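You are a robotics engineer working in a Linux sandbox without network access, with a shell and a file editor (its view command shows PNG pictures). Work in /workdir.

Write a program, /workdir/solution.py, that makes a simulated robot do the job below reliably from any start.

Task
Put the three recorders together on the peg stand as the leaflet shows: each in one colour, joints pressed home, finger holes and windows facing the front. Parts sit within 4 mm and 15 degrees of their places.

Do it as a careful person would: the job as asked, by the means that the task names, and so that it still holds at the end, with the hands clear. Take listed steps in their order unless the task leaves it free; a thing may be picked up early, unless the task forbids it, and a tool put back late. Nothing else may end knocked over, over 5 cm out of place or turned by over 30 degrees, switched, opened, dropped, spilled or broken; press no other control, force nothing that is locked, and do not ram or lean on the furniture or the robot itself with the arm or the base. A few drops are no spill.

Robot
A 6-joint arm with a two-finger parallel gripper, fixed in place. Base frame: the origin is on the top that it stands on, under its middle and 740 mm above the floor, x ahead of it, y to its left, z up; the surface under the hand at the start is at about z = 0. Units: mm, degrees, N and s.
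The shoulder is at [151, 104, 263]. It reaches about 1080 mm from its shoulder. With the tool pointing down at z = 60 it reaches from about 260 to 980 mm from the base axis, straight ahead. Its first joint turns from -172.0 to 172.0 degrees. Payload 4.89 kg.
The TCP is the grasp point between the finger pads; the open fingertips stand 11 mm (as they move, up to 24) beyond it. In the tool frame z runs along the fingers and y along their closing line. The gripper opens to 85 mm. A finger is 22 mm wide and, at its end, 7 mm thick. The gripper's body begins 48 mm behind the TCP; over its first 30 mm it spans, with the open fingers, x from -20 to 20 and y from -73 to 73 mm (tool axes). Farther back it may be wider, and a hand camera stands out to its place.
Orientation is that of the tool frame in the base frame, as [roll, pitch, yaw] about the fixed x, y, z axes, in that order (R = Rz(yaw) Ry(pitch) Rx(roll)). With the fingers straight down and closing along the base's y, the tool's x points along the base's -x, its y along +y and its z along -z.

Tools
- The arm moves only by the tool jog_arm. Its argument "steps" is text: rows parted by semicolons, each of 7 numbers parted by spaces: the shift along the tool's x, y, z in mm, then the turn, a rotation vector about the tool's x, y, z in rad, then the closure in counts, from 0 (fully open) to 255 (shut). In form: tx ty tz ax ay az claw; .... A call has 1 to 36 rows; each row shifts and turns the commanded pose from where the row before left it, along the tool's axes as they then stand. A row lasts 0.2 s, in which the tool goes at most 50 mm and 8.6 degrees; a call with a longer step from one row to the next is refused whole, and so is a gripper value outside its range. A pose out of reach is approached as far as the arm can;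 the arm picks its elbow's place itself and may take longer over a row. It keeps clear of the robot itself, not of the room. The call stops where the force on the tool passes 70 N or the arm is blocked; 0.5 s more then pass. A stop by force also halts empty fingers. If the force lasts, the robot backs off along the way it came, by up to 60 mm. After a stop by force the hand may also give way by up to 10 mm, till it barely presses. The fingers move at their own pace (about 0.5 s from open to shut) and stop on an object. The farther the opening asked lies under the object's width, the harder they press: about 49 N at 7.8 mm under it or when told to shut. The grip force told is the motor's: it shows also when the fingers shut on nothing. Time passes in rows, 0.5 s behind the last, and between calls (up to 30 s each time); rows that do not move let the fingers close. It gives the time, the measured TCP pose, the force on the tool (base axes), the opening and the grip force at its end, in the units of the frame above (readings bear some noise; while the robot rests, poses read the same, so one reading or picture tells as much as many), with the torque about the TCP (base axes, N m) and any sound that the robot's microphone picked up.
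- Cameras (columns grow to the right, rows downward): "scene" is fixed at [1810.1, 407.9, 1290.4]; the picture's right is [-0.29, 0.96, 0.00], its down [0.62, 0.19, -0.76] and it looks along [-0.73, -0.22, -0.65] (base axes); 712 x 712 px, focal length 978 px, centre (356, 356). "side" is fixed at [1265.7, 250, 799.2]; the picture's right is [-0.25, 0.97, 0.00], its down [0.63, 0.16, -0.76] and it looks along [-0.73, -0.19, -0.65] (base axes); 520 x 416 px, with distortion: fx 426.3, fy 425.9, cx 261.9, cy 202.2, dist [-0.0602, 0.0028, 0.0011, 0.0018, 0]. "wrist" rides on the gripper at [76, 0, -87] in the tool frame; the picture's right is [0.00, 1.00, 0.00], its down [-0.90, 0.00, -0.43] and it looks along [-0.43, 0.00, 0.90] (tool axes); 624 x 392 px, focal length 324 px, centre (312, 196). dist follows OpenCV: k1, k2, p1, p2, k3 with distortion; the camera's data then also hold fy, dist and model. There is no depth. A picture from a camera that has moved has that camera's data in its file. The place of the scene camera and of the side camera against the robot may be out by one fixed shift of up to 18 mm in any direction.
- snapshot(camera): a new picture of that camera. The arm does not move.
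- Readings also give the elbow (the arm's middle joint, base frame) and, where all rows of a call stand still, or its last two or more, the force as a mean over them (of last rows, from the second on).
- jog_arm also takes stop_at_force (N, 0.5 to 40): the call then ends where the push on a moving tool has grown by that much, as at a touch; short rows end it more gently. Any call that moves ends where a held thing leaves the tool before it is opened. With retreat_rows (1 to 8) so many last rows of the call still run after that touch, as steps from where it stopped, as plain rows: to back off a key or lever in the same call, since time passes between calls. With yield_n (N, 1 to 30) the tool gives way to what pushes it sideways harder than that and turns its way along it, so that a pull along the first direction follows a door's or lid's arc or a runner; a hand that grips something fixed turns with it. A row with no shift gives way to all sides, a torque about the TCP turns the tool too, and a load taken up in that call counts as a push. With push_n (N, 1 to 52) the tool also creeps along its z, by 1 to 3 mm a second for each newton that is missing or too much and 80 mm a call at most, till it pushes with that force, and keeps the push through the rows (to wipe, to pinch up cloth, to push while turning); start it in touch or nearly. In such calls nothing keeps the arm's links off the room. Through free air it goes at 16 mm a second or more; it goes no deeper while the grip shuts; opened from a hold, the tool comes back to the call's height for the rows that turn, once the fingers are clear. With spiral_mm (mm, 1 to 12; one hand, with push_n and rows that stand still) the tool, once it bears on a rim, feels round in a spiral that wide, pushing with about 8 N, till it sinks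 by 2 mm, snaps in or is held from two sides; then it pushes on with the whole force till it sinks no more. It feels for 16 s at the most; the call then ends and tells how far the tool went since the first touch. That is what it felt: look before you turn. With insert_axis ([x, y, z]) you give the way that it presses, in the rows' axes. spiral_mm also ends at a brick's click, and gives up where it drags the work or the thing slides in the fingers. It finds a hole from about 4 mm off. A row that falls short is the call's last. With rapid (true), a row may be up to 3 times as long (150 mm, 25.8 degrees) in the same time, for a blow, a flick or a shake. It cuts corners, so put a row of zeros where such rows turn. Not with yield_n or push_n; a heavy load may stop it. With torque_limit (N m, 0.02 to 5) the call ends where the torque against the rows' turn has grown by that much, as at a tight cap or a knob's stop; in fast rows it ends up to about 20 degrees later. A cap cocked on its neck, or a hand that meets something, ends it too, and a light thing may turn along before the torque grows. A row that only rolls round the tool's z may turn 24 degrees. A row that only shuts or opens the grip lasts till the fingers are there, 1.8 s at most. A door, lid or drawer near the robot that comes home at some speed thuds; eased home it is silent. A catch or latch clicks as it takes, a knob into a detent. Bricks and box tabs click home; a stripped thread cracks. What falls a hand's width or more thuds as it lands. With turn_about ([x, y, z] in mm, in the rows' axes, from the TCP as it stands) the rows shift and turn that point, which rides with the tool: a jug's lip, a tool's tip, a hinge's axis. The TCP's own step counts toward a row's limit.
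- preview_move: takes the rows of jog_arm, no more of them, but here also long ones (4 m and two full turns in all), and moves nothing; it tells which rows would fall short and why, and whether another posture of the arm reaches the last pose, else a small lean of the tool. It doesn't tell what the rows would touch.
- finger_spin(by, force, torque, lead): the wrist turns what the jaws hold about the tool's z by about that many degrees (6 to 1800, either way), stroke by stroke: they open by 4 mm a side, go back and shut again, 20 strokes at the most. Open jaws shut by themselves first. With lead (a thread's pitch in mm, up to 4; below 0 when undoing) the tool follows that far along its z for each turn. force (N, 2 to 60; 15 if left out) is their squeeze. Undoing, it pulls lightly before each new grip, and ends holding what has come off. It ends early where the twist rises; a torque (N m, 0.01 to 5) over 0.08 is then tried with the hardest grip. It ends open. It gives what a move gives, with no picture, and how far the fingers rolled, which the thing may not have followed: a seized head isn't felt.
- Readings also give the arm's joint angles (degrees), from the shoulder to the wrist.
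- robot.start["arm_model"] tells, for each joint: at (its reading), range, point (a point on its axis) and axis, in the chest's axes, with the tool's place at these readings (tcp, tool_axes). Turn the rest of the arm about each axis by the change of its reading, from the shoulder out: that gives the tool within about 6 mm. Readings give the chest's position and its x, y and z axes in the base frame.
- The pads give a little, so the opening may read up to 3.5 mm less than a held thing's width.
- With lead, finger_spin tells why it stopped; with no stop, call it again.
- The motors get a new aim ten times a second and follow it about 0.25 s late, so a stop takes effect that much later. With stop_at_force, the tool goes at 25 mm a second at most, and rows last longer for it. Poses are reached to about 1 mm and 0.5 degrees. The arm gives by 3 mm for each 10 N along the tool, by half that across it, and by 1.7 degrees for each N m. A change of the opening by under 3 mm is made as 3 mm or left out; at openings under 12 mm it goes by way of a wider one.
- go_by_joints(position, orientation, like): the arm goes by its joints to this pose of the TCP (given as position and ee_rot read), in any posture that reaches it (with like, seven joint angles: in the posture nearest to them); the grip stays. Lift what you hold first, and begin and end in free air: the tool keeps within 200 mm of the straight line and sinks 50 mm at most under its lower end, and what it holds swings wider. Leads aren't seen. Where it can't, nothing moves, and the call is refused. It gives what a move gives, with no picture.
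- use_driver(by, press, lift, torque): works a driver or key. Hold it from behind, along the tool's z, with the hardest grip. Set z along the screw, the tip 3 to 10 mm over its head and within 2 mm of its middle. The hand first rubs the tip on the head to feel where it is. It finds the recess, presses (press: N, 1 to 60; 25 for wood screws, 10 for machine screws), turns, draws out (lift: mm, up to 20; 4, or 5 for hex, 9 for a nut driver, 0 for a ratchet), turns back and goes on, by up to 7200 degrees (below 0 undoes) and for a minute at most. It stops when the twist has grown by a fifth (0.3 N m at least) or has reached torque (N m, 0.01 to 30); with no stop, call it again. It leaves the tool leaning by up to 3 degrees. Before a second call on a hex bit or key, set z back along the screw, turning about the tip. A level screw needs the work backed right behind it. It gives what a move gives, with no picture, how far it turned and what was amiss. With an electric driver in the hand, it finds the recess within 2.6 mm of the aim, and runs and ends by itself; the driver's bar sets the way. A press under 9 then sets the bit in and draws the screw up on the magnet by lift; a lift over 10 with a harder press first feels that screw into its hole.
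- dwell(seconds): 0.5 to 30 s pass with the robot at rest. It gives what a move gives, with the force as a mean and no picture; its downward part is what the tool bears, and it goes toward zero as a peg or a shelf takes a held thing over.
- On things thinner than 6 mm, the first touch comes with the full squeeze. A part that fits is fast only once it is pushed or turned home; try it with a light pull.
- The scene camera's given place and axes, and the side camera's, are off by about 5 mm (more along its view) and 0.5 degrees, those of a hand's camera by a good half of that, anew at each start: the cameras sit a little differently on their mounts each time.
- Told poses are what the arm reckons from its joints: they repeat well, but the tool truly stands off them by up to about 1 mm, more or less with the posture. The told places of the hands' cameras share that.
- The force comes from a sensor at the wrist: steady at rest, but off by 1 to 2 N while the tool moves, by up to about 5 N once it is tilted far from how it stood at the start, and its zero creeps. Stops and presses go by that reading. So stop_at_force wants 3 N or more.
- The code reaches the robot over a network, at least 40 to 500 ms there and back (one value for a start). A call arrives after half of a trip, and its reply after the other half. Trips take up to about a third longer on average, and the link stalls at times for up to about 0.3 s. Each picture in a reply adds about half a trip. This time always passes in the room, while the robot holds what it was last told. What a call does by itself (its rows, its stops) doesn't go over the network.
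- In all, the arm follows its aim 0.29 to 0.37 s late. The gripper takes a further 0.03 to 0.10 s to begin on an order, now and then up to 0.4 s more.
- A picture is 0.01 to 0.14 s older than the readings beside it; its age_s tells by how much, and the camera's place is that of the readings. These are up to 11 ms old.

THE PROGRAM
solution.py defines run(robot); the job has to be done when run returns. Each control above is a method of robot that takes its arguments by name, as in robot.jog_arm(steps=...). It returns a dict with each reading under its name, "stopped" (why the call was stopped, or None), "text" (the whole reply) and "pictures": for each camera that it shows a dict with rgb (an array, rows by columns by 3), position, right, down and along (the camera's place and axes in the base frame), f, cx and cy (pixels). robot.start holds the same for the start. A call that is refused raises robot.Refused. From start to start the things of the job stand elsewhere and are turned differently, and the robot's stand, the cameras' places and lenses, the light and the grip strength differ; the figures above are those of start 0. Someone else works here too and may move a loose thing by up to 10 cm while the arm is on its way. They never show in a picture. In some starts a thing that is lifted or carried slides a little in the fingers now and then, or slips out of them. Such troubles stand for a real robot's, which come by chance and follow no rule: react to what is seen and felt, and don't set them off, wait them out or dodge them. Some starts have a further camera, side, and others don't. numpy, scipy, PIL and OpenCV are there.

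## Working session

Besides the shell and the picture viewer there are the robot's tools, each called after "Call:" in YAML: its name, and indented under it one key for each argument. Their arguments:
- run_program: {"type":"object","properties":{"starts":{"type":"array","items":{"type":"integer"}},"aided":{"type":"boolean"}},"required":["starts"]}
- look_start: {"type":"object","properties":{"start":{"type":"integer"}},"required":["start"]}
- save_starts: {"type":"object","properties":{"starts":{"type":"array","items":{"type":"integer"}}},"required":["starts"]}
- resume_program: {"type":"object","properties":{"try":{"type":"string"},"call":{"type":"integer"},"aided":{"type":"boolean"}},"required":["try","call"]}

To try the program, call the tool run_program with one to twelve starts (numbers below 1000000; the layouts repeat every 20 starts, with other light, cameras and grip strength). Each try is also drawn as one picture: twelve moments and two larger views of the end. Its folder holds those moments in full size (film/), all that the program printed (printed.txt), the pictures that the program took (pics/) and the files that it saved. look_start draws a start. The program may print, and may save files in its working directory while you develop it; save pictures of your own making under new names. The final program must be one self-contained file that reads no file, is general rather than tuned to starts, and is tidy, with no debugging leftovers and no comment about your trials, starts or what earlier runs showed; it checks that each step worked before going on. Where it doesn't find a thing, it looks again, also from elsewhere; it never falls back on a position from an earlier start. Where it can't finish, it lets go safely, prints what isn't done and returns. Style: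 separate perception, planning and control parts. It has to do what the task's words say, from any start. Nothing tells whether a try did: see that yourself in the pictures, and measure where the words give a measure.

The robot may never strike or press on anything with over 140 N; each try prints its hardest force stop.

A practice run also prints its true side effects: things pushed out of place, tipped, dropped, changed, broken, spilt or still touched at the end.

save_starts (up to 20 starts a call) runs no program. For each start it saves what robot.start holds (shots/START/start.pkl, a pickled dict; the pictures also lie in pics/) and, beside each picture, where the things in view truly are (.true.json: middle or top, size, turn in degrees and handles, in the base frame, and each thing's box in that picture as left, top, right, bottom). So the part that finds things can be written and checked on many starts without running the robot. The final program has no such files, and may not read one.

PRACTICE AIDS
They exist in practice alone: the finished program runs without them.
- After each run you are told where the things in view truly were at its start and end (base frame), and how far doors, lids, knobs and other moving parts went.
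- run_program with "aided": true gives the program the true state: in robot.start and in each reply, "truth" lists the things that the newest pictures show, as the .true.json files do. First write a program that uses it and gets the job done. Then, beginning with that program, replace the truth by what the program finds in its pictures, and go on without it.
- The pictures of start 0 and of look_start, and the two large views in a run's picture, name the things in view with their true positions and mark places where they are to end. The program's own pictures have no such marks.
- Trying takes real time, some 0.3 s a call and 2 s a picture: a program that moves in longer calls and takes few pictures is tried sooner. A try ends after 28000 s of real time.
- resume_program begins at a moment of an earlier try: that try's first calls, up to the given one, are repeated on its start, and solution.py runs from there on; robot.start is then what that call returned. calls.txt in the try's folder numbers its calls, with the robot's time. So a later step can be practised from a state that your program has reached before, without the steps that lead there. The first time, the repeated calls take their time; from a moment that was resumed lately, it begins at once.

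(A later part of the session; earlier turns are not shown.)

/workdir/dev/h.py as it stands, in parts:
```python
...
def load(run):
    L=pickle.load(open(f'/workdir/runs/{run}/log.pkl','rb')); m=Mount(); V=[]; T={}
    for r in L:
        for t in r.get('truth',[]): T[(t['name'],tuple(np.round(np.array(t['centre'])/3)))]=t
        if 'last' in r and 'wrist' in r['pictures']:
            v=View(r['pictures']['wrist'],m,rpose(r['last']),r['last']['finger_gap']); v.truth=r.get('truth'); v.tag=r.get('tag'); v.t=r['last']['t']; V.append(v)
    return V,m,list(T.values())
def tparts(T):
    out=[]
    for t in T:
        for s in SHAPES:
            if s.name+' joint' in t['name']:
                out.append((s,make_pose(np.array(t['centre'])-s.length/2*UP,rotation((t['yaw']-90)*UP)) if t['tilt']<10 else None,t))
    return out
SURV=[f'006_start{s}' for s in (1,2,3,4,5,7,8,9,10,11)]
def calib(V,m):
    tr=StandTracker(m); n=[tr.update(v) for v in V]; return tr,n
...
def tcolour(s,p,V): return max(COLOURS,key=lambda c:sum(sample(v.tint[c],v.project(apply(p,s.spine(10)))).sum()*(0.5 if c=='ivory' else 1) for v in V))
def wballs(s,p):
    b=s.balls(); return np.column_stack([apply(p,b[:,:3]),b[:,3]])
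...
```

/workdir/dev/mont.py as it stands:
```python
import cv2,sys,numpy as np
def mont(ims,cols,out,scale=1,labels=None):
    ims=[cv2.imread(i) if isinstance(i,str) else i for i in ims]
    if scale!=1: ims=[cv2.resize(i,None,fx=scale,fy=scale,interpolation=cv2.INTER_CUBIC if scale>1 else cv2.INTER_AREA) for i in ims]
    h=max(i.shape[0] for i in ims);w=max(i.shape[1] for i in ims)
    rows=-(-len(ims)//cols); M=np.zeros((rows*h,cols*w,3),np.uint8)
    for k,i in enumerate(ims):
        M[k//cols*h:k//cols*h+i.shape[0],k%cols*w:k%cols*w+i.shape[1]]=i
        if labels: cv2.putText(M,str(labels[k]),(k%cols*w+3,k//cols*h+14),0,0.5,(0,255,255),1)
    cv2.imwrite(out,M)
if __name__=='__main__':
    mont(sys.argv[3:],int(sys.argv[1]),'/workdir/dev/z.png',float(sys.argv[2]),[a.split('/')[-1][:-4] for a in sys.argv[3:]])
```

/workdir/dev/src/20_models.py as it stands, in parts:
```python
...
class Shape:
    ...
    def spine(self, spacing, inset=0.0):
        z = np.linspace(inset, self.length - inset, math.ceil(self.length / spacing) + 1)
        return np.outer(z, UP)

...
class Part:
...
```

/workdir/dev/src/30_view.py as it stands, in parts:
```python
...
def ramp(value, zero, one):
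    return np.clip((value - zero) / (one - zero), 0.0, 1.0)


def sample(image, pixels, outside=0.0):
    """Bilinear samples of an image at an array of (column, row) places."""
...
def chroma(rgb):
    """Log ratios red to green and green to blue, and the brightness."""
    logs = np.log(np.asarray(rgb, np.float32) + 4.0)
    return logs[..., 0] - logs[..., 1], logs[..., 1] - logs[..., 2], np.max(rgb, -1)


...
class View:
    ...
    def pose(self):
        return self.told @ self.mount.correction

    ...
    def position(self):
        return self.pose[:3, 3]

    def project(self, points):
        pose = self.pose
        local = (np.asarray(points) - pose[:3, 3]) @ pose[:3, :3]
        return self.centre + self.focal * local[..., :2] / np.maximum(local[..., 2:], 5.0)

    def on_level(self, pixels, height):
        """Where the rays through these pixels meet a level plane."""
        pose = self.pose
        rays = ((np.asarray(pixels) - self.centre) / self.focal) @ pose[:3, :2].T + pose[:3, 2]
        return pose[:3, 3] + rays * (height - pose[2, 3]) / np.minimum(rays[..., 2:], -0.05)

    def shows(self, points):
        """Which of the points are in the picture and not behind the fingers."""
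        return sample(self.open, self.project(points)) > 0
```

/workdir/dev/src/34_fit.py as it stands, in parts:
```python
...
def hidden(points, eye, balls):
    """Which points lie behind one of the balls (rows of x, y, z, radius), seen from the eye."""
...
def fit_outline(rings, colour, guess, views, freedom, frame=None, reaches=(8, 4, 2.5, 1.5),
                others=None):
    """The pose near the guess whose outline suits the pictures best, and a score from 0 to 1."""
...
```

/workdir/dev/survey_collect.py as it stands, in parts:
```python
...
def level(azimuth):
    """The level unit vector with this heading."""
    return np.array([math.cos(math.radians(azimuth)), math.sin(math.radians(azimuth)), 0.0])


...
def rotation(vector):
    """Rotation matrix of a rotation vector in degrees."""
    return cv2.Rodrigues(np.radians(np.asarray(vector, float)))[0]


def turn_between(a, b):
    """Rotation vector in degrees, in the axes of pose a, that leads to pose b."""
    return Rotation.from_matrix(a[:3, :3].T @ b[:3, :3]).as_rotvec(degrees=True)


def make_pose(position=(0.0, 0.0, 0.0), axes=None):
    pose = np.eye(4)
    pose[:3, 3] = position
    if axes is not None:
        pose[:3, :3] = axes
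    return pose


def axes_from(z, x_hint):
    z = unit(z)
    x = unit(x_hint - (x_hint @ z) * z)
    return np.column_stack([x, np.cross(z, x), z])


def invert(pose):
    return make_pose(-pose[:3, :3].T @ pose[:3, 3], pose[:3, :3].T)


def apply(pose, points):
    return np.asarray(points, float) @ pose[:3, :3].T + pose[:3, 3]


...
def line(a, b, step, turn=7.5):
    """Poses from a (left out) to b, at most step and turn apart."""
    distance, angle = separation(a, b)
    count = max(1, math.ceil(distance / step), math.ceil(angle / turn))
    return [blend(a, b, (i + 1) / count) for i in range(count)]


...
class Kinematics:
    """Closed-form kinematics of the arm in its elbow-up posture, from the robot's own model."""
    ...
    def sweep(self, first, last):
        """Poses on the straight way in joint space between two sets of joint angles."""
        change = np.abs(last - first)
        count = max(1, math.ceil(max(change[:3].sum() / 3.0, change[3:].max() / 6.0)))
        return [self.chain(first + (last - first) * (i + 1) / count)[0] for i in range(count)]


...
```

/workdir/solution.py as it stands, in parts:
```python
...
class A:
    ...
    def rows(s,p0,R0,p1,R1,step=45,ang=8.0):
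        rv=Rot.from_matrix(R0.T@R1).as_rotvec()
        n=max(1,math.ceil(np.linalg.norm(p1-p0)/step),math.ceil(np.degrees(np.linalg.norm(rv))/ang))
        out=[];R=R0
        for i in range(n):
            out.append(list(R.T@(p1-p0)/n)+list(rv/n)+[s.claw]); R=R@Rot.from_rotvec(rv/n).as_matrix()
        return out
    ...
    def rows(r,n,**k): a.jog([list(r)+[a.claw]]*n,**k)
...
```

View /workdir/dev/z.png

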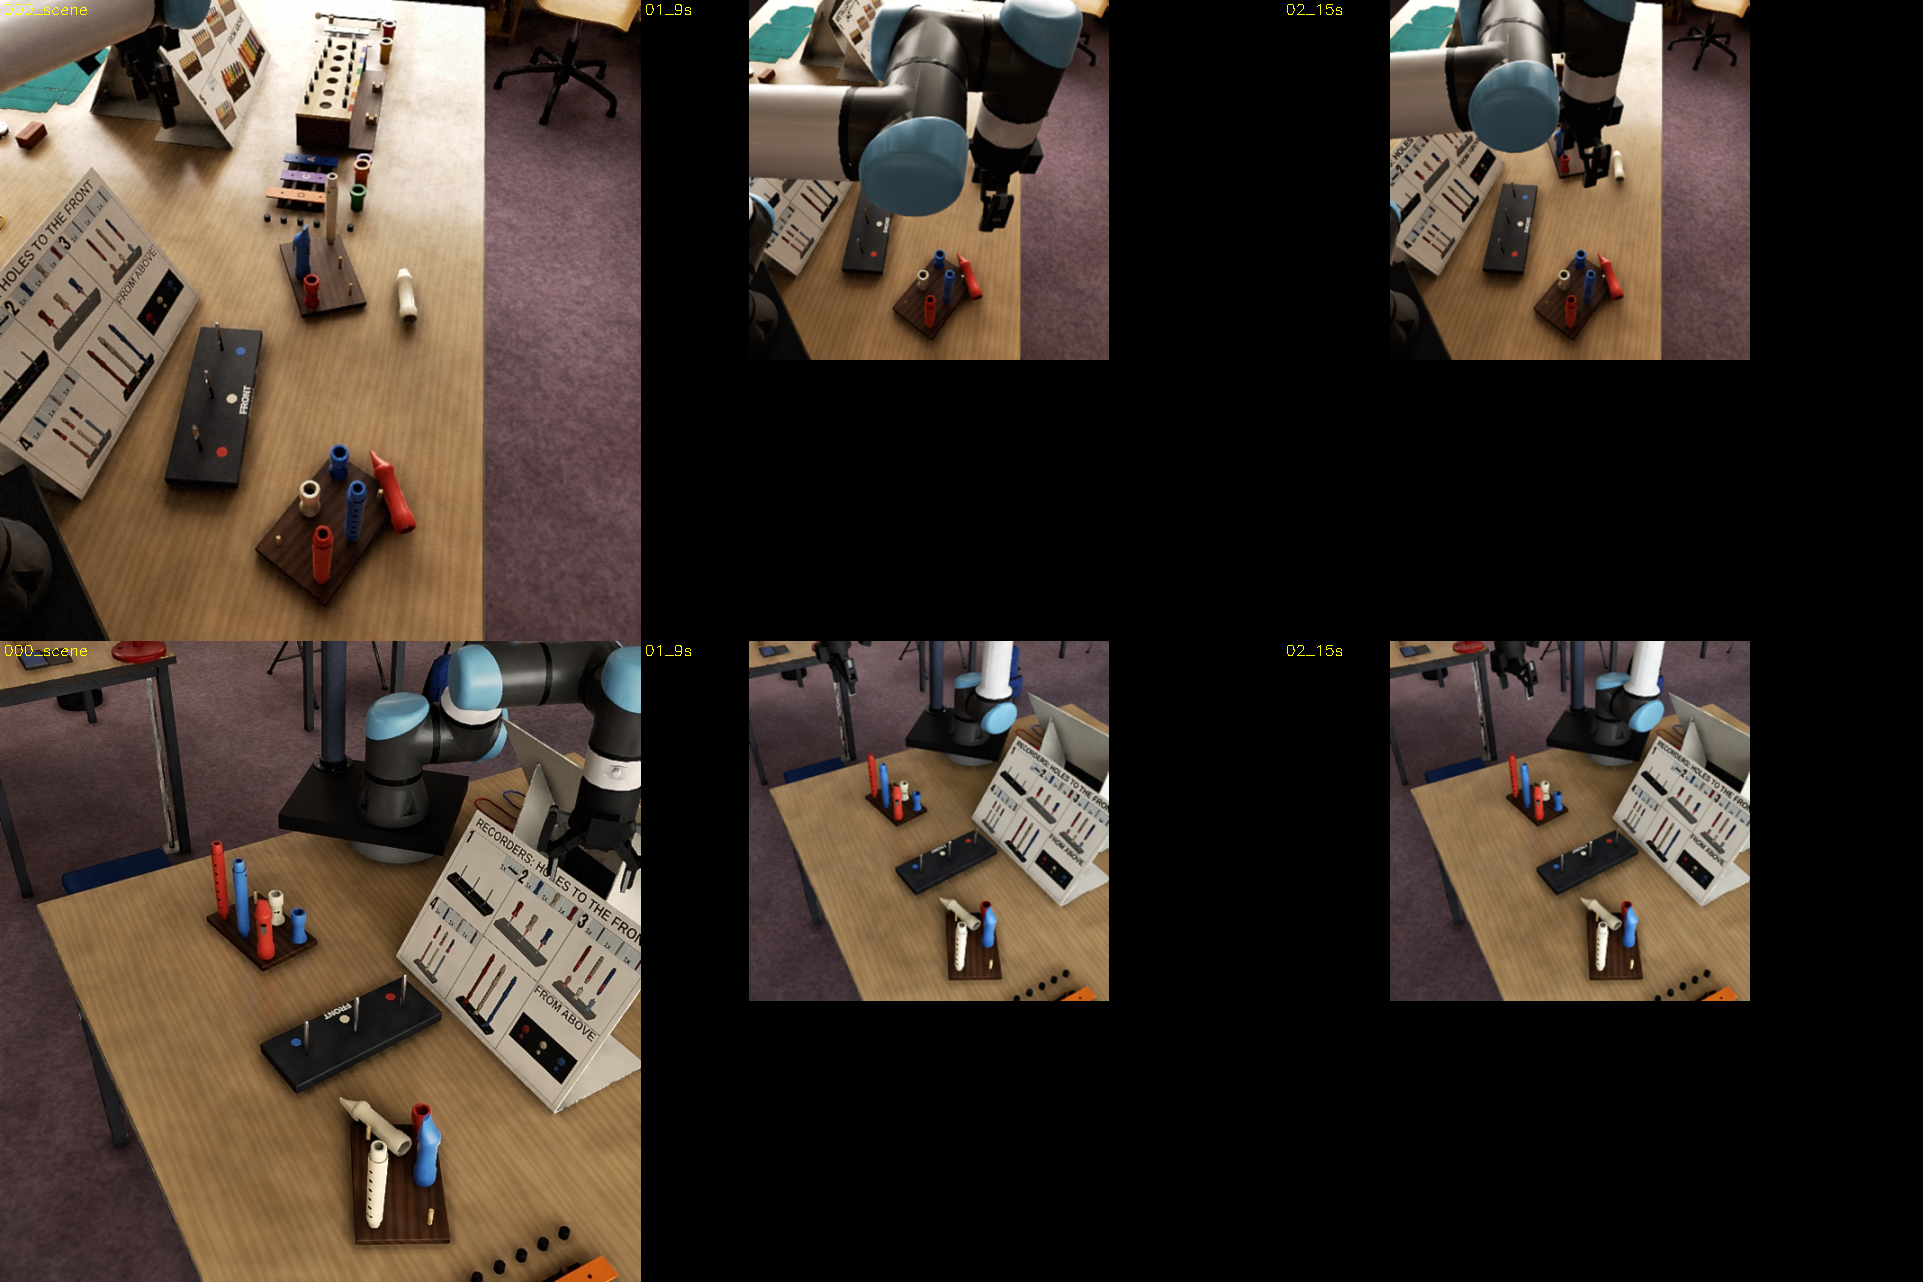

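```bash
cd /workdir && rm -f dev/z.png; cat > dev/a.py <<'E'
exec(open('/workdir/dev/h.py').read())
V,m,T=load('006_start7'); tr,n=calib(V,m)
for t in T:
    if t['name'] in('leaflet','patch chart'): print(t)
def loc(v,px,z,name):
    t=[t for t in v.truth if t['name']==name][0]
    return apply(invert(make_pose([*t['centre'][:2],0],rotation(t['yaw']*UP))),v.on_level(np.array(px,float),z))
print('leaf top',loc(V[6],(265,94),265,'leaflet'),loc(V[3],(387,378),265,'leaflet'),'bottom',loc(V[6],(325,158),5,'leaflet'),loc(V[2],(1594-1248,54),5,'leaflet'))
ims=[]
for i in (3,4,5,6):
    v=V[i]; im=v.rgb[:,:,::-1].copy()
    for t in v.truth:
        if t['name'] in('leaflet','patch chart'):
            P=make_pose([*t['centre'][:2],0],rotation(t['yaw']*UP)); h=np.array(t['size'])
            for y,z,c in ((-h[1]/2,0,(0,255,0)),(h[1]/2,0,(0,255,0)),(0,h[2],(0,0,255)),(30,h[2],(255,0,255)),(60,h[2],(255,0,0))):
                p=v.project(apply(P,[[-h[0]/2,y,z],[h[0]/2,y,z]])).astype(int); cv2.line(im,tuple(p[0].tolist()),tuple(p[1].tolist()),c,1)
    ims.append(im)
mont(ims,2,'dev/z.png',1)
E
python dev/a.py
```

```text
{'name': 'leaflet', 'centre': [470.0, 319.0, 133.0], 'size': [420.0, 193.0, 265.0], 'yaw': 48.0, 'tilt': 0, 'foot_top_z': [0.0, 265.0]}
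{'name': 'patch chart', 'centre': [194.0, 386.0, 170.0], 'size': [420.0, 193.0, 340.0], 'yaw': -135.0, 'tilt': 0, 'foot_top_z': [0.0, 340.0]}
{'name': 'patch chart', 'centre': [236.0, 399.0, 170.0], 'size': [420.0, 193.0, 340.0], 'yaw': -128.0, 'tilt': 0, 'foot_top_z': [0.0, 340.0]}
leaf top [211.73  53.16 265.  ] [202.59  55.64 265.  ] bottom [211.12 -93.98   5.  ] [-206.8   -92.39    5.  ]
```

View /workdir/dev/z.png

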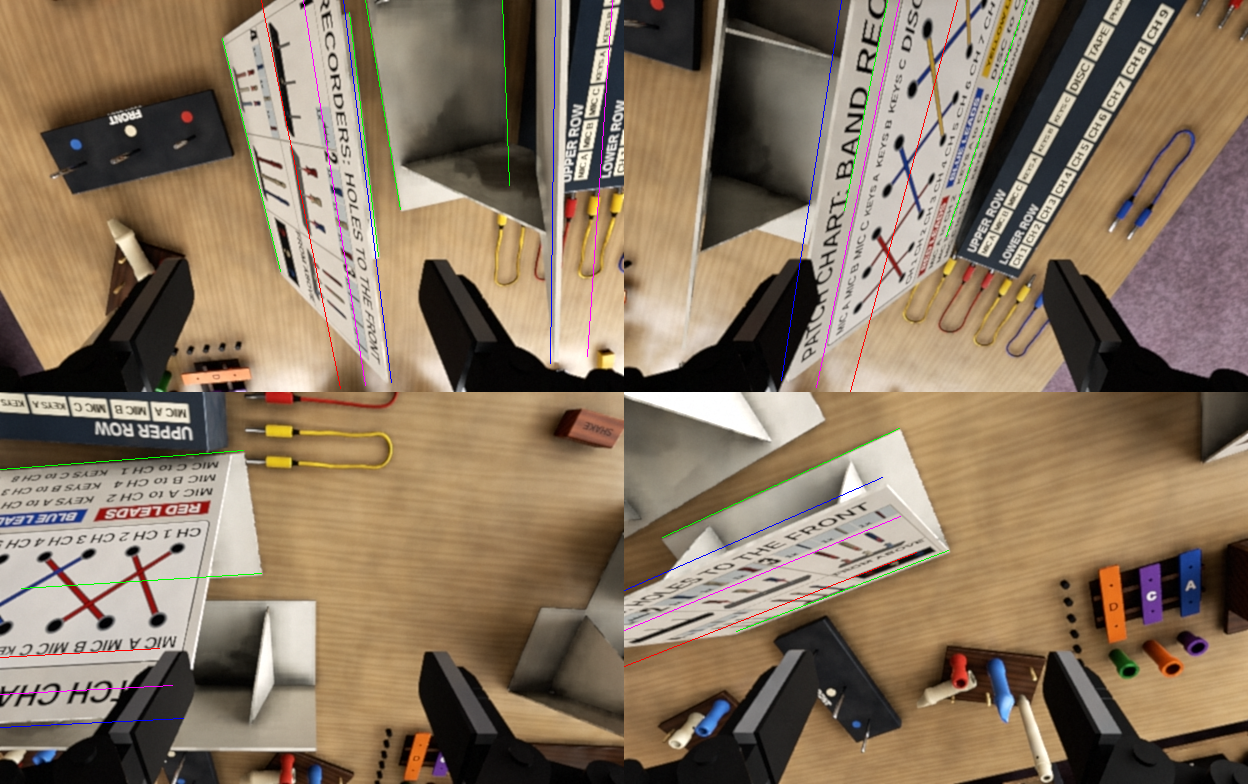

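```bash
cd /workdir && cat > dev/build.sh <<'E'
#!/bin/bash
# usage: build.sh [tail.py]
cd /workdir; cat dev/src/*.py > solution.py; [ -n "$1" ] && cat $1 >> solution.py; python -c "import ast;ast.parse(open('/workdir/solution.py').read())"
E
chmod +x dev/build.sh; cat > dev/x_sweep.py <<'E'
def run(robot):
    K=Kinematics(robot.start); st={'r':robot.start}; f=open('log.txt','w')
    def P(r): return make_pose(r['position'],Rotation.from_euler('xyz',r['ee_rot'],degrees=True).as_matrix())
    def follow(poses,step):
        a=P(st['r']); rows=[]
        for p in poses:
            for b in line(a,p,step,8.3):
                rows.append(' '.join(f'{v:.5f}' for v in np.r_[(invert(a)@b)[:3,3],np.radians(turn_between(a,b))])+' 0'); a=b
        for i in range(0,len(rows),36): st['r']=robot.jog_arm(steps=';'.join(rows[i:i+36]))
    def q(): return np.array(st['r']['joint angles'])[K.MOVING]
    def T():
        s=robot.snapshot(camera='scene')
        print(q()[:2].round(),[(t['name'][0],t['centre'][:2],t['yaw'],t['tilt']) for t in s['truth'] if t['name'] in('leaflet','patch chart')],st['r']['stopped'] or '',file=f)
    T()
    p=P(robot.start); p[2,3]=440; follow([p],48); T()
    g=q(); g[1:5]=[0,90,90,90]; follow(K.sweep(q(),g),48); T()
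    for a in np.arange(10,-51,-10):
        g[0]=a; follow(K.sweep(q(),g),10); T()
    g[0]=45; follow(K.sweep(q(),g),48); T()
    s=robot.snapshot(camera='wrist'); print([(t['name'][0],t['centre'][:2],t['yaw'],t['tilt']) for t in s['truth'] if t['name'] in('leaflet','patch chart')],file=f)
    f.close()
E
dev/build.sh dev/x_sweep.py
```

```text
(no output)
```

Call:
run_program:
  starts: [6,7,13,19]
  aided: true

```text
start 6: the program ran to its end; ended at 32 s after 22 calls; force stops 0; side effects: none; picture: runs/009_start6/film.png
truly, at the start (base frame, mm): recorder peg stand middle [538.0, 161.0, 49.0], turned 26.0 degrees; recorder foot joint middle [718.0, 302.0, 43.0], turned -179.0 degrees; recorder foot joint middle [481.0, -113.0, 43.0], turned 108.0 degrees; recorder foot joint middle [528.0, -61.0, 43.0], turned 13.0 degrees; recorder middle joint middle [488.0, -215.0, 96.0], turned 78.0 degrees; recorder head joint middle [582.0, -111.0, 76.0], turned 98.0 degrees; recorder middle joint middle [867.0, 357.0, 96.0], turned 101.0 degrees; recorder head joint middle [788.0, 242.0, 76.0], turned 81.0 degrees; recorder middle joint middle [535.0, -163.0, 96.0], turned -7.0 degrees; recorder head joint middle [766.0, 341.0, 76.0], turned 16.0 degrees; leaflet middle [313.0, 270.0, 133.0], turned 46.0 degrees; patch chart middle [123.0, 457.0, 170.0], turned -135.0 degrees; drying board middle [797.0, 320.0, 21.0], turned 56.0 degrees
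truly, at the end (base frame, mm): recorder peg stand middle [538.0, 161.0, 49.0], turned 26.0 degrees; recorder foot joint middle [718.0, 302.0, 43.0], turned -179.0 degrees; recorder foot joint middle [481.0, -113.0, 43.0], turned 108.0 degrees; recorder foot joint middle [528.0, -61.0, 43.0], turned 13.0 degrees; recorder middle joint middle [488.0, -215.0, 96.0], turned 78.0 degrees; recorder head joint middle [582.0, -111.0, 76.0], turned 98.0 degrees; recorder middle joint middle [867.0, 357.0, 96.0], turned 101.0 degrees; recorder head joint middle [788.0, 242.0, 76.0], turned 81.0 degrees; recorder middle joint middle [535.0, -163.0, 96.0], turned -7.0 degrees; recorder head joint middle [766.0, 341.0, 76.0], turned 16.0 degrees; patch chart middle [123.0, 457.0, 170.0], turned -135.0 degrees; leaflet middle [375.0, 292.0, 133.0], turned 50.0 degrees

start 7: the program ran to its end; ended at 36 s after 22 calls; force stops 0; side effects: none; picture: runs/009_start7/film.png
truly, at the start (base frame, mm): recorder peg stand middle [617.0, 78.0, 49.0], turned -39.0 degrees; recorder foot joint middle [793.0, 228.0, 43.0], turned -47.0 degrees; recorder foot joint middle [375.0, -142.0, 43.0], turned 116.0 degrees; recorder foot joint middle [414.0, -84.0, 43.0], turned 21.0 degrees; recorder middle joint middle [396.0, -242.0, 96.0], turned 86.0 degrees; recorder head joint middle [475.0, -126.0, 76.0], turned 106.0 degrees; recorder middle joint middle [949.0, 202.0, 96.0], turned 63.0 degrees; recorder head joint middle [795.0, 160.0, 25.0], turned -45.0 degrees; recorder middle joint middle [436.0, -184.0, 96.0], turned 1.0 degrees; recorder head joint middle [859.0, 250.0, 76.0], turned -22.0 degrees; leaflet middle [470.0, 319.0, 133.0], turned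 48.0 degrees; patch chart middle [194.0, 386.0, 170.0], turned -135.0 degrees
truly, at the end (base frame, mm): recorder peg stand middle [617.0, 78.0, 49.0], turned -39.0 degrees; recorder foot joint middle [793.0, 228.0, 43.0], turned -47.0 degrees; recorder foot joint middle [375.0, -142.0, 43.0], turned 116.0 degrees; recorder foot joint middle [414.0, -84.0, 43.0], turned 21.0 degrees; recorder middle joint middle [396.0, -242.0, 96.0], turned 86.0 degrees; recorder head joint middle [475.0, -126.0, 76.0], turned 106.0 degrees; recorder middle joint middle [949.0, 202.0, 96.0], turned 63.0 degrees; recorder head joint middle [795.0, 160.0, 25.0], turned -45.0 degrees; recorder middle joint middle [436.0, -184.0, 96.0], turned 1.0 degrees; recorder head joint middle [859.0, 250.0, 76.0], turned -22.0 degrees; patch chart middle [238.0, 398.0, 170.0], turned -127.0 degrees; leaflet middle [470.0, 319.0, 133.0], turned 48.0 degrees

start 13: the program ran to its end; ended at 39 s after 22 calls; force stops 0; side effects: none; picture: runs/009_start13/film.png
truly, at the start (base frame, mm): recorder peg stand middle [673.0, 72.0, 49.0], turned 146.0 degrees; recorder foot joint middle [768.0, 195.0, 43.0], turned -25.0 degrees; recorder foot joint middle [371.0, -44.0, 43.0], turned 93.0 degrees; recorder foot joint middle [429.0, -5.0, 43.0], turned -2.0 degrees; recorder middle joint middle [353.0, -144.0, 96.0], turned 63.0 degrees; recorder head joint middle [470.0, -67.0, 76.0], turned 83.0 degrees; recorder middle joint middle [923.0, 228.0, 96.0], turned 85.0 degrees; recorder head joint middle [816.0, 138.0, 76.0], turned 65.0 degrees; recorder middle joint middle [411.0, -106.0, 96.0], turned -22.0 degrees; recorder head joint middle [822.0,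 240.0, 76.0], turned 0.0 degrees; leaflet middle [358.0, 211.0, 133.0], turned 44.0 degrees; patch chart middle [194.0, 386.0, 170.0], turned -135.0 degrees
truly, at the end (base frame, mm): recorder peg stand middle [673.0, 72.0, 49.0], turned 146.0 degrees; recorder foot joint middle [768.0, 195.0, 43.0], turned -25.0 degrees; recorder foot joint middle [371.0, -44.0, 43.0], turned 93.0 degrees; recorder foot joint middle [429.0, -5.0, 43.0], turned -2.0 degrees; recorder middle joint middle [353.0, -144.0, 96.0], turned 63.0 degrees; recorder head joint middle [470.0, -67.0, 76.0], turned 83.0 degrees; recorder middle joint middle [923.0, 228.0, 96.0], turned 85.0 degrees; recorder head joint middle [816.0, 138.0, 76.0], turned 65.0 degrees; recorder middle joint middle [411.0, -106.0, 96.0], turned -22.0 degrees; recorder head joint middle [822.0, 240.0, 76.0], turned 0.0 degrees; patch chart middle [238.0, 398.0, 170.0], turned -127.0 degrees; leaflet middle [422.0, 220.0, 133.0], turned 50.0 degrees

start 19: the program ran to its end; ended at 39 s after 22 calls; force stops 0; side effects: none; picture: runs/009_start19/film.png
truly, at the start (base frame, mm): recorder peg stand middle [612.0, 26.0, 49.0], turned 134.0 degrees; recorder foot joint middle [720.0, 219.0, 43.0], turned -20.0 degrees; recorder foot joint middle [562.0, -192.0, 43.0], turned 110.0 degrees; recorder foot joint middle [607.0, -138.0, 43.0], turned 15.0 degrees; recorder middle joint middle [574.0, -293.0, 96.0], turned 80.0 degrees; recorder head joint middle [664.0, -186.0, 76.0], turned 100.0 degrees; recorder middle joint middle [871.0, 266.0, 96.0], turned 90.0 degrees; recorder head joint middle [781.0, 141.0, 25.0], turned -102.0 degrees; recorder middle joint middle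 [619.0, -239.0, 96.0], turned -5.0 degrees; recorder head joint middle [770.0, 268.0, 76.0], turned 5.0 degrees; leaflet middle [422.0, 230.0, 133.0], turned 45.0 degrees; patch chart middle [231.0, 361.0, 170.0], turned -135.0 degrees; drying board middle [796.0, 242.0, 21.0], turned 45.0 degrees
truly, at the end (base frame, mm): recorder peg stand middle [612.0, 26.0, 49.0], turned 134.0 degrees; recorder foot joint middle [720.0, 219.0, 43.0], turned -20.0 degrees; recorder foot joint middle [562.0, -192.0, 43.0], turned 110.0 degrees; recorder foot joint middle [607.0, -138.0, 43.0], turned 15.0 degrees; recorder middle joint middle [574.0, -293.0, 96.0], turned 80.0 degrees; recorder head joint middle [664.0, -186.0, 76.0], turned 100.0 degrees; recorder middle joint middle [871.0, 266.0, 96.0], turned 90.0 degrees; recorder head joint middle [781.0, 141.0, 25.0], turned -102.0 degrees; recorder middle joint middle [619.0, -239.0, 96.0], turned -5.0 degrees; recorder head joint middle [770.0, 268.0, 76.0], turned 5.0 degrees; patch chart middle [278.0, 377.0, 170.0], turned -128.0 degrees; leaflet middle [426.0, 227.0, 133.0], turned 47.0 degrees
```

```bash
cd /workdir && for s in 6 7 13 19; do echo "== $s"; cat runs/009_start$s/log.txt | tr -d " '" | sed 's/\.0//g' | paste -sd' '; done
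```

```text
== 6
[18.1.][(l,[313,270],46,0),(p,[123,457],-135,0)] [18.-3.][(l,[313,270],46,0)] [18.][(l,[313,270],46,0)] [10.][(l,[313,270],46,0)] [-0.-0.][(l,[322,274],47,0)] [-10.][] [-20.-0.][] [-30.-0.][] [-40.-0.][] [-50.][] [45.][(p,[123,457],-135,0),(l,[375,292],50,0)] [(p,[123,457],-135,0),(l,[375,292],50,0)]
== 7
[25.19.][(l,[470,319],48,0),(p,[194,386],-135,0)] [25.18.][(l,[470,319],48,0)] [25.][(l,[470,319],48,0),(p,[194,386],-135,0)] [10.-0.][(l,[470,319],48,0)] [0.][(l,[470,319],48,0)] [-10.][] [-20.-0.][] [-30.][] [-40.][] [-50.][] [45.][(p,[238,398],-127,0),(l,[470,319],48,0)] [(p,[238,398],-127,0),(l,[470,319],48,0)]
== 13
[30.20.][(l,[358,211],44,0),(p,[194,386],-135,0)] [30.19.][] [30.][(p,[194,386],-135,0),(l,[358,211],44,0)] [10.][(l,[358,211],44,0)] [-0.][(l,[358,211],44,0)] [-10.][(l,[358,211],44,0)] [-20.][] [-30.-0.][] [-40.-0.][] [-50.][] [45.][(p,[238,398],-127,0),(l,[422,220],50,0)] [(p,[238,398],-127,0),(l,[422,220],50,0)]
== 19
[23.18.][(l,[422,230],45,0),(p,[231,361],-135,0)] [23.17.][(l,[422,230],45,0)] [23.][(l,[422,230],45,0),(p,[231,361],-135,0)] [10.][(l,[422,230],45,0)] [0.-0.][(l,[422,230],45,0)] [-10.-0.][(l,[422,230],45,0)] [-20.][] [-30.-0.][] [-40.][] [-50.][] [45.][(p,[278,377],-128,0),(l,[426,227],47,0)] [(p,[278,377],-128,0),(l,[426,227],47,0)]
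```

```bash
cd /workdir
cat > dev/src/36_detect.py <<'E'
# ---- Finding loose joints anywhere on the table ----


@dataclass
class Grid:
    """A square of cells on the table; the first index runs along x."""

    centre: np.ndarray
    reach: float
    pitch: float

    def __post_init__(self):
        self.count = round(2 * self.reach / self.pitch) + 1
        self.corner = np.array(self.centre[:2]) - self.reach

    def place(self, cell, height):
        return np.append(self.corner + self.pitch * np.array(cell), height)

    def cells(self, points):
        return (points[..., :2] - self.corner) / self.pitch

    def gather(self, view, image, height):
        """What an image of this view shows at each cell, at this height."""
        camera = invert(view.pose)
        lens = np.array([[view.focal, 0, view.centre[0]], [0, view.focal, view.centre[1]], [0, 0, 1]])
        warp = lens @ np.column_stack([self.pitch * camera[:3, 1], self.pitch * camera[:3, 0],
                                       apply(camera, self.place((0, 0), height))])
        seen = cv2.warpPerspective(image, warp, (self.count, self.count),
                                   flags=cv2.INTER_LINEAR | cv2.WARP_INVERSE_MAP)
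        index = np.arange(self.count)
        seen[warp[2, 0] * index + warp[2, 1] * index[:, None] + warp[2, 2] < 30.0] = 0
        return seen


def joint_colours(view):
    """Per pixel: how much it looks like a red, an ivory and a blue joint, and whether it is open."""
    blue = cv2.GaussianBlur(view.rgb[..., 2].astype(np.float32), (0, 0), 1.0) + 20.0
    width = 2 * round(24.0 * view.focal / max(view.position[2] - 80.0, 150.0)) + 1
    around = cv2.morphologyEx(cv2.morphologyEx(blue, cv2.MORPH_CLOSE, np.ones((5, 5))),
                              cv2.MORPH_OPEN, np.ones((width, width)))
    ivory = view.tint["ivory"] * ramp(blue / around, 1.15, 1.4)
    ivory *= ramp(chroma(cv2.GaussianBlur(view.rgb, (0, 0), 1.0))[1], 0.0, 0.1)
    stack = np.dstack([view.tint["red"], ivory, view.tint["blue"], np.ones_like(blue)])
    return (stack * view.open[..., None]).astype(np.float32)


def peaks(image, count):
    """The cells and values of an image's highest separate peaks."""
    found = np.argwhere((image >= ndimage.maximum_filter(image, 7)) & (image > 0.15))
    return sorted(map(tuple, found), key=lambda cell: -image[cell])[:count]


def propose(views, grid, parts):
    """Rough poses, standing and lying, where the pictures agree on a joint's colour."""
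    heights = np.array([15.0, 27.0, 43.0, 60.0, 80.0, 100.0, 120.0, 140.0, 160.0, 175.0])
    votes = np.zeros((len(heights), grid.count, grid.count, 4), np.float32)
    for view in views:
        colours = joint_colours(view)
        for layer, height in zip(votes, heights):
            layer += grid.gather(view, colours, height)
    x, y = np.meshgrid(*[np.arange(-16, 17) * grid.pitch] * 2, indexing="ij")
    surround = (np.abs(np.hypot(x, y) - 30.0) < 5.0).astype(np.float32)
    for part in parts:
        own = votes[..., COLOURS.index(part.colour)]
        share = own / (votes[..., 3] - 0.6 * (votes[..., :3].sum(-1) - own) + 0.7)
        length = part.shape.length
        column = share[heights < length + 8.0].mean(0)
        column -= cv2.filter2D(column, -1, surround / surround.sum())
        if length < 150.0:
            column -= 0.6 * share[heights > length + 30.0].mean(0)
        for cell in peaks(column, 4):
            yield part, make_pose(grid.place(cell, BOARD_SIZE[2])), column[cell]
        bars = []
        ways = list(itertools.product((0, 1), range(0, 180, 10)))
        for layer, angle in ways:
            along, across = (x * d[0] + y * d[1] for d in (level(angle), level(angle + 90.0)))
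            bar, sides = ((np.abs(along) < 0.42 * length) * ramp(np.abs(np.abs(across) - at), 7, 2)
                          for at in (0.0, 27.0))
            bars.append(cv2.filter2D(share[layer], -1, bar / bar.sum() - sides / sides.sum())
                        - 0.5 * cv2.filter2D(share[4], -1, bar / bar.sum()))
        for cell in peaks(np.max(bars, 0), 3):
            layer, angle = ways[np.argmax([bar[cell] for bar in bars])]
            for bore in (level(angle), -level(angle)):
                yield part, make_pose(grid.place(cell, heights[layer]) - 0.5 * length * bore,
                                      axes_from(bore, UP)), np.max(bars, 0)[cell]


E
cat > dev/a.py <<'E'
exec(open('/workdir/dev/h.py').read())
for run in SURV:
    V,m,T=load(run); tr,n=calib(V,m); t0=time.time()
    parts=[Part(s,c) for s in SHAPES for c in COLOURS]
    C=list(propose(V,Grid(tr.pose[:3,3],620,5.0),parts)); o=[]
    for p in parts:
        for up in (True,False):
            c=[(q,sc) for a,q,sc in C if a is p and (q[2,2]>0.9)==up]
            if not up: c=c[::2]
            for i,(q,sc) in enumerate(c):
                for s,_,t in tparts(T):
                    d=np.linalg.norm(apply(q,s.length/2*UP)-t['centre'])
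                    if s is p.shape and (t['tilt']<10)==up and d<25: o.append(f"{p.colour[0]}{s.name[0]}{'' if up else 'L'}#{i} {sc:.2f} d{d:.0f}")
    print(run,round(time.time()-t0,1),len(C),len(o),'|'.join(o))
E
python dev/a.py
```

```text
006_start1 5.9 90 9 rf#0 0.65 d11|if#0 0.64 d5|bf#0 0.72 d9|rm#0 0.64 d7|im#3 0.41 d8|bm#0 0.73 d4|rh#0 0.65 d11|ihL#1 0.58 d7|bh#0 0.72 d10
006_start2 5.4 90 9 rf#0 0.69 d10|if#1 0.57 d6|bf#0 0.74 d13|rm#0 0.67 d7|im#0 0.59 d12|bm#0 0.74 d4|rh#0 0.66 d8|ihL#0 0.74 d9|bhL#0 0.75 d7
006_start3 5.7 90 10 rf#0 0.71 d10|if#1 0.45 d9|bf#1 0.62 d6|rm#0 0.68 d5|im#0 0.37 d10|im#2 0.29 d12|bm#0 0.71 d9|rh#0 0.58 d14|ihL#0 0.67 d12|bh#0 0.69 d8
006_start4 5.8 90 10 rf#0 0.65 d11|if#1 0.57 d5|bf#0 0.69 d8|rm#0 0.62 d6|im#0 0.51 d11|im#2 0.48 d12|bm#0 0.73 d8|rh#0 0.53 d5|ihL#1 0.59 d7|bh#0 0.65 d10
006_start5 5.6 90 8 rf#0 0.67 d10|if#0 0.59 d12|bf#0 0.68 d11|rm#0 0.65 d6|bm#0 0.64 d8|rh#0 0.62 d7|ihL#1 0.52 d5|bh#0 0.66 d1
006_start7 5.7 90 9 rf#1 0.67 d5|if#1 0.55 d7|bf#0 0.69 d13|rm#0 0.68 d10|im#0 0.45 d9|bm#0 0.75 d7|rh#0 0.65 d8|ihL#0 0.75 d8|bh#0 0.67 d4
006_start8 5.4 90 9 rf#0 0.66 d10|if#0 0.58 d15|bf#0 0.64 d10|rm#0 0.70 d7|im#1 0.41 d10|bm#0 0.72 d9|rhL#0 0.67 d8|ih#0 0.51 d12|bh#0 0.67 d2
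006_start9 5.0 90 9 rf#0 0.68 d4|if#0 0.56 d9|bf#0 0.72 d7|rm#0 0.63 d3|im#0 0.46 d9|bm#0 0.67 d5|rhL#0 0.82 d16|ihL#0 0.63 d14|bh#0 0.67 d8
006_start10 5.6 90 9 rf#0 0.67 d9|if#0 0.51 d13|bf#0 0.74 d13|rm#0 0.63 d7|im#0 0.31 d11|im#1 0.29 d14|bm#0 0.71 d2|rh#0 0.64 d5|bhL#0 0.68 d14
006_start11 5.7 90 8 rf#0 0.62 d12|bf#0 0.74 d8|rm#0 0.58 d6|im#2 0.36 d12|bm#0 0.68 d5|rh#0 0.63 d2|ihL#0 0.53 d14|bh#0 0.60 d11
```

```bash
cd /workdir && python - <<'E'
s=open('dev/src/36_detect.py').read()
s=s.replace("""        length = part.shape.length
        column""","""        share = ndimage.gaussian_filter(share, (0.0, 6.0 / grid.pitch, 6.0 / grid.pitch))
        length = part.shape.length
        column""")
open('dev/src/36_detect.py','w').write(s)
E
cat > dev/a.py <<'E'
exec(open('/workdir/dev/h.py').read())
for run in SURV:
    V,m,T=load(run); tr,n=calib(V,m); t0=time.time()
    parts=[Part(s,c) for s in SHAPES for c in COLOURS]
    C=list(propose(V,Grid(tr.pose[:3,3],620,5.0),parts)); o=[]
    for p in parts:
        good=[];bad=[(0,0,'')]
        for up in (True,False):
            c=[(q,sc) for a,q,sc in C if a is p and (q[2,2]>0.9)==up]
            for i,(q,sc) in enumerate(c):
                f,fs=fit_outline(p.shape.rings,p.colour,q,V,STANDING if up else LOOSE,reaches=(8,4,2))
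                ds=[(np.linalg.norm(apply(f,s.length/2*UP)-t['centre']),np.linalg.norm(apply(q,s.length/2*UP)-t['centre'])) for s,_,t in tparts(T) if s is p.shape and (t['tilt']<10)==up]
                if ds and min(ds)[0]<8: good.append(f"{'' if up else 'L'}#{i} {sc:.2f} d{min(ds)[1]:.0f}>{min(ds)[0]:.0f} S{fs:.2f}")
                else: bad.append((round(fs,2),round(float(sc),2),'' if up else 'L'))
        o.append(f"{p.colour[0]}{p.shape.name[0]} {','.join(good)} x{max(bad)}".replace("'",""))
    print(run,round(time.time()-t0,1),' | '.join(o))
E
python dev/a.py
```

```text
006_start1 9.7 rf #0 0.56 d6>2 S0.85 x(0.49, 0.33, ) | if #0 0.57 d2>1 S0.90 x(0.54, 0.47, L) | bf #0 0.56 d1>0 S0.91 x(0.42, 0.39, ) | rm #0 0.57 d2>1 S0.79 x(0.25, 0.48, ) | im  x(0.48, 0.43, L) | bm #0 0.59 d1>1 S0.79 x(0.23, 0.51, ) | rh #0 0.56 d2>1 S0.85 x(0.33, 0.46, ) | ih L#2 0.46 d11>5 S0.57 x(0.47, 0.46, L) | bh #0 0.56 d5>1 S0.73 x(0.33, 0.35, )
006_start2 9.5 rf #0 0.62 d2>1 S0.59 x(0.41, 0.33, ) | if #1 0.47 d2>1 S0.62 x(0.43, 0.66, L) | bf #0 0.60 d2>1 S0.71 x(0.36, 0.65, L) | rm #0 0.57 d3>1 S0.65 x(0.21, 0.46, ) | im #0 0.46 d8>1 S0.73 x(0.33, 0.33, ) | bm #0 0.57 d3>1 S0.64 x(0.23, 0.55, L) | rh #0 0.57 d3>1 S0.65 x(0.34, 0.47, ) | ih L#0 0.60 d4>2 S0.51,L#1 0.60 d4>2 S0.43 x(0.38, 0.46, L) | bh L#0 0.62 d11>2 S0.37 x(0.35, 0.38, )
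006_start3 9.9 rf #0 0.63 d1>1 S0.75 x(0.35, 0.31, ) | if  x(0.56, 0.46, L) | bf #0 0.52 d6>1 S0.74 x(0.5, 0.51, L) | rm #0 0.58 d2>1 S0.81 x(0.23, 0.49, ) | im #3 0.18 d7>1 S0.76 x(0.7, 0.41, L) | bm #0 0.58 d4>1 S0.77 x(0.23, 0.47, ) | rh #0 0.51 d5>1 S0.81 x(0.35, 0.43, ) | ih L#0 0.55 d12>6 S0.65 x(0.62, 0.46, L) | bh #0 0.53 d3>1 S0.67 x(0.53, 0.48, L)
006_start4 10.4 rf #0 0.54 d5>1 S0.70 x(0.37, 0.28, ) | if #0 0.50 d2>0 S0.76 x(0.5, 0.46, L) | bf #0 0.59 d3>1 S0.77 x(0.35, 0.41, ) | rm #0 0.53 d3>1 S0.74 x(0.24, 0.47, ) | im #1 0.30 d3>1 S0.81 x(0.4, 0.36, L) | bm #0 0.57 d1>1 S0.72 x(0.18, 0.49, ) | rh #0 0.48 d5>1 S0.66 x(0.29, 0.4, ) | ih L#2 0.46 d2>3 S0.41,L#3 0.46 d2>2 S0.58 x(0.37, 0.4, L) | bh #0 0.53 d6>1 S0.58 x(0.32, 0.37, )
006_start5 9.9 rf #0 0.57 d5>1 S0.76 x(0.48, 0.3, ) | if #0 0.45 d3>1 S0.73 x(0.48, 0.57, L) | bf #0 0.57 d4>1 S0.75 x(0.44, 0.61, L) | rm #0 0.57 d2>0 S0.79 x(0.2, 0.45, ) | im  x(0.47, 0.37, L) | bm #0 0.51 d1>1 S0.70 x(0.26, 0.51, L) | rh #0 0.53 d6>1 S0.81 x(0.34, 0.4, ) | ih L#2 0.45 d3>1 S0.59,L#3 0.45 d3>2 S0.39 x(0.49, 0.39, L) | bh #0 0.55 d1>1 S0.53 x(0.51, 0.56, L)
006_start7 10.1 rf #0 0.60 d1>1 S0.54 x(0.36, 0.32, ) | if #3 0.32 d7>1 S0.43 x(0.54, 0.49, L) | bf #0 0.54 d4>1 S0.66 x(0.54, 0.5, L) | rm #0 0.60 d1>1 S0.68 x(0.2, 0.46, ) | im  x(0.43, 0.2, ) | bm #0 0.61 d2>1 S0.72 x(0.4, 0.39, L) | rh #0 0.55 d5>1 S0.65 x(0.3, 0.43, ) | ih L#0 0.63 d4>3 S0.38,L#1 0.63 d4>2 S0.61 x(0.46, 0.23, ) | bh #0 0.53 d5>2 S0.45 x(0.5, 0.45, L)
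006_start8 9.3 rf #0 0.56 d2>0 S0.68 x(0.46, 0.58, L) | if #2 0.33 d9>1 S0.73 x(0.46, 0.44, L) | bf #0 0.49 d7>1 S0.68 x(0.5, 0.71, L) | rm #0 0.61 d3>1 S0.87 x(0.3, 0.52, L) | im #2 0.29 d4>1 S0.83 x(0.46, 0.33, L) | bm #0 0.56 d4>1 S0.73 x(0.46, 0.58, L) | rh L#0 0.56 d4>1 S0.70,L#1 0.56 d4>4 S0.42 x(0.31, 0.41, ) | ih #0 0.36 d6>1 S0.85 x(0.47, 0.37, L) | bh #0 0.56 d2>0 S0.60 x(0.42, 0.67, L)
006_start9 9.7 rf #0 0.61 d4>2 S0.77 x(0.51, 0.74, L) | if #1 0.36 d7>1 S0.76 x(0.5, 0.63, L) | bf #0 0.60 d5>2 S0.78 x(0.5, 0.68, L) | rm #0 0.56 d2>2 S0.76 x(0.32, 0.59, L) | im  x(0.84, 0.46, L) | bm #0 0.54 d5>2 S0.68 x(0.44, 0.52, L) | rh L#0 0.70 d11>2 S0.64 x(0.51, 0.7, L) | ih L#0 0.53 d11>3 S0.72,L#1 0.53 d11>2 S0.51 x(0.47, 0.52, L) | bh #0 0.54 d3>1 S0.47 x(0.49, 0.6, L)
006_start10 9.8 rf #0 0.58 d2>1 S0.74 x(0.42, 0.34, ) | if #0 0.35 d8>1 S0.69 x(0.39, 0.38, L) | bf #0 0.60 d6>2 S0.79 x(0.52, 0.67, L) | rm #0 0.53 d2>1 S0.74 x(0.24, 0.44, ) | im  x(0.42, 0.38, L) | bm #0 0.58 d3>1 S0.75 x(0.64, 0.53, L) | rh #0 0.56 d3>1 S0.64 x(0.33, 0.47, ) | ih  x(0.4, 0.36, L) | bh L#0 0.58 d14>6 S0.44 x(0.48, 0.58, L)
006_start11 9.6 rf #0 0.51 d5>0 S0.83 x(0.47, 0.3, ) | if #1 0.40 d3>1 S0.92 x(0.43, 0.49, L) | bf #0 0.65 d3>1 S0.87 x(0.5, 0.5, L) | rm #0 0.50 d1>1 S0.61 x(0.17, 0.42, ) | im  x(0.44, 0.32, L) | bm #0 0.55 d2>0 S0.66 x(0.33, 0.21, L) | rh #0 0.55 d2>1 S0.76 x(0.35, 0.38, ) | ih L#0 0.45 d14>8 S0.53 x(0.56, 0.45, L) | bh #1 0.40 d8>1 S0.56 x(0.38, 0.47, L)
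```

```bash
cd /workdir && rm -f dev/z.png; cat > dev/a.py <<'E'
exec(open('/workdir/dev/h.py').read())
ims=[];lab=[]
for run in SURV:
    V,m,T=load(run); tr,n=calib(V,m)
    P=[(s,p,tcolour(s,p,V)) for s,p,t in tparts(T) if p is not None]
    D={'iv':[],'wood':[],'leaf':[]}
    lf=[t for t in T if t['name']=='leaflet'][-1]; LP=make_pose([*lf['centre'][:2],0],rotation(lf['yaw']*UP))
    rng=np.random.default_rng(0); u=rng.uniform(.05,.95,(400,2)); lp=apply(LP,np.column_stack([u[:,0]*420-210,u[:,1]*151-96,u[:,1]*265]))
    allb=np.vstack([wballs(a,b) for a,b,_ in P])
    for v in V:
        sm=cv2.GaussianBlur(v.rgb.astype(np.float32),(0,0),1.0)
        for i,(s,p,c) in enumerate(P):
            if c!='ivory': continue
            oth=np.vstack([wballs(a,b) for j,(a,b,_) in enumerate(P) if j!=i])
            w=apply(p,s.spine(4,10)); w=w[v.shows(w)&~hidden(w,v.position,oth)]
            if len(w): D['iv'].append(sample(sm,v.project(w)))
        w=np.array([tr.pose[:3,3]+170*level(a) for a in range(0,360,4)]); w=w[v.shows(w)&~hidden(w,v.position,allb)]
        if len(w): D['wood'].append(sample(sm,v.project(w)))
        w=lp[v.shows(lp)]
        if len(w): D['leaf'].append(sample(sm,v.project(w)))
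    im=np.full((300,380,3),255,np.uint8)
    for k,c in (('leaf',(0,160,0)),('wood',(0,0,255)),('iv',(255,0,0))):
        a,b,l=chroma(np.vstack(D[k]))
        for x,y in zip(b,l): cv2.circle(im,(int(60+x*400),int(290-y)),1,c,-1)
    for x in (0,.2,.4,.6): cv2.line(im,(int(60+x*400),0),(int(60+x*400),300),(0,0,0),1)
    ims.append(im); lab.append(run[9:])
mont(ims,4,'dev/z.png',1,lab)
E
python dev/a.py
```

```text
(no output)
```

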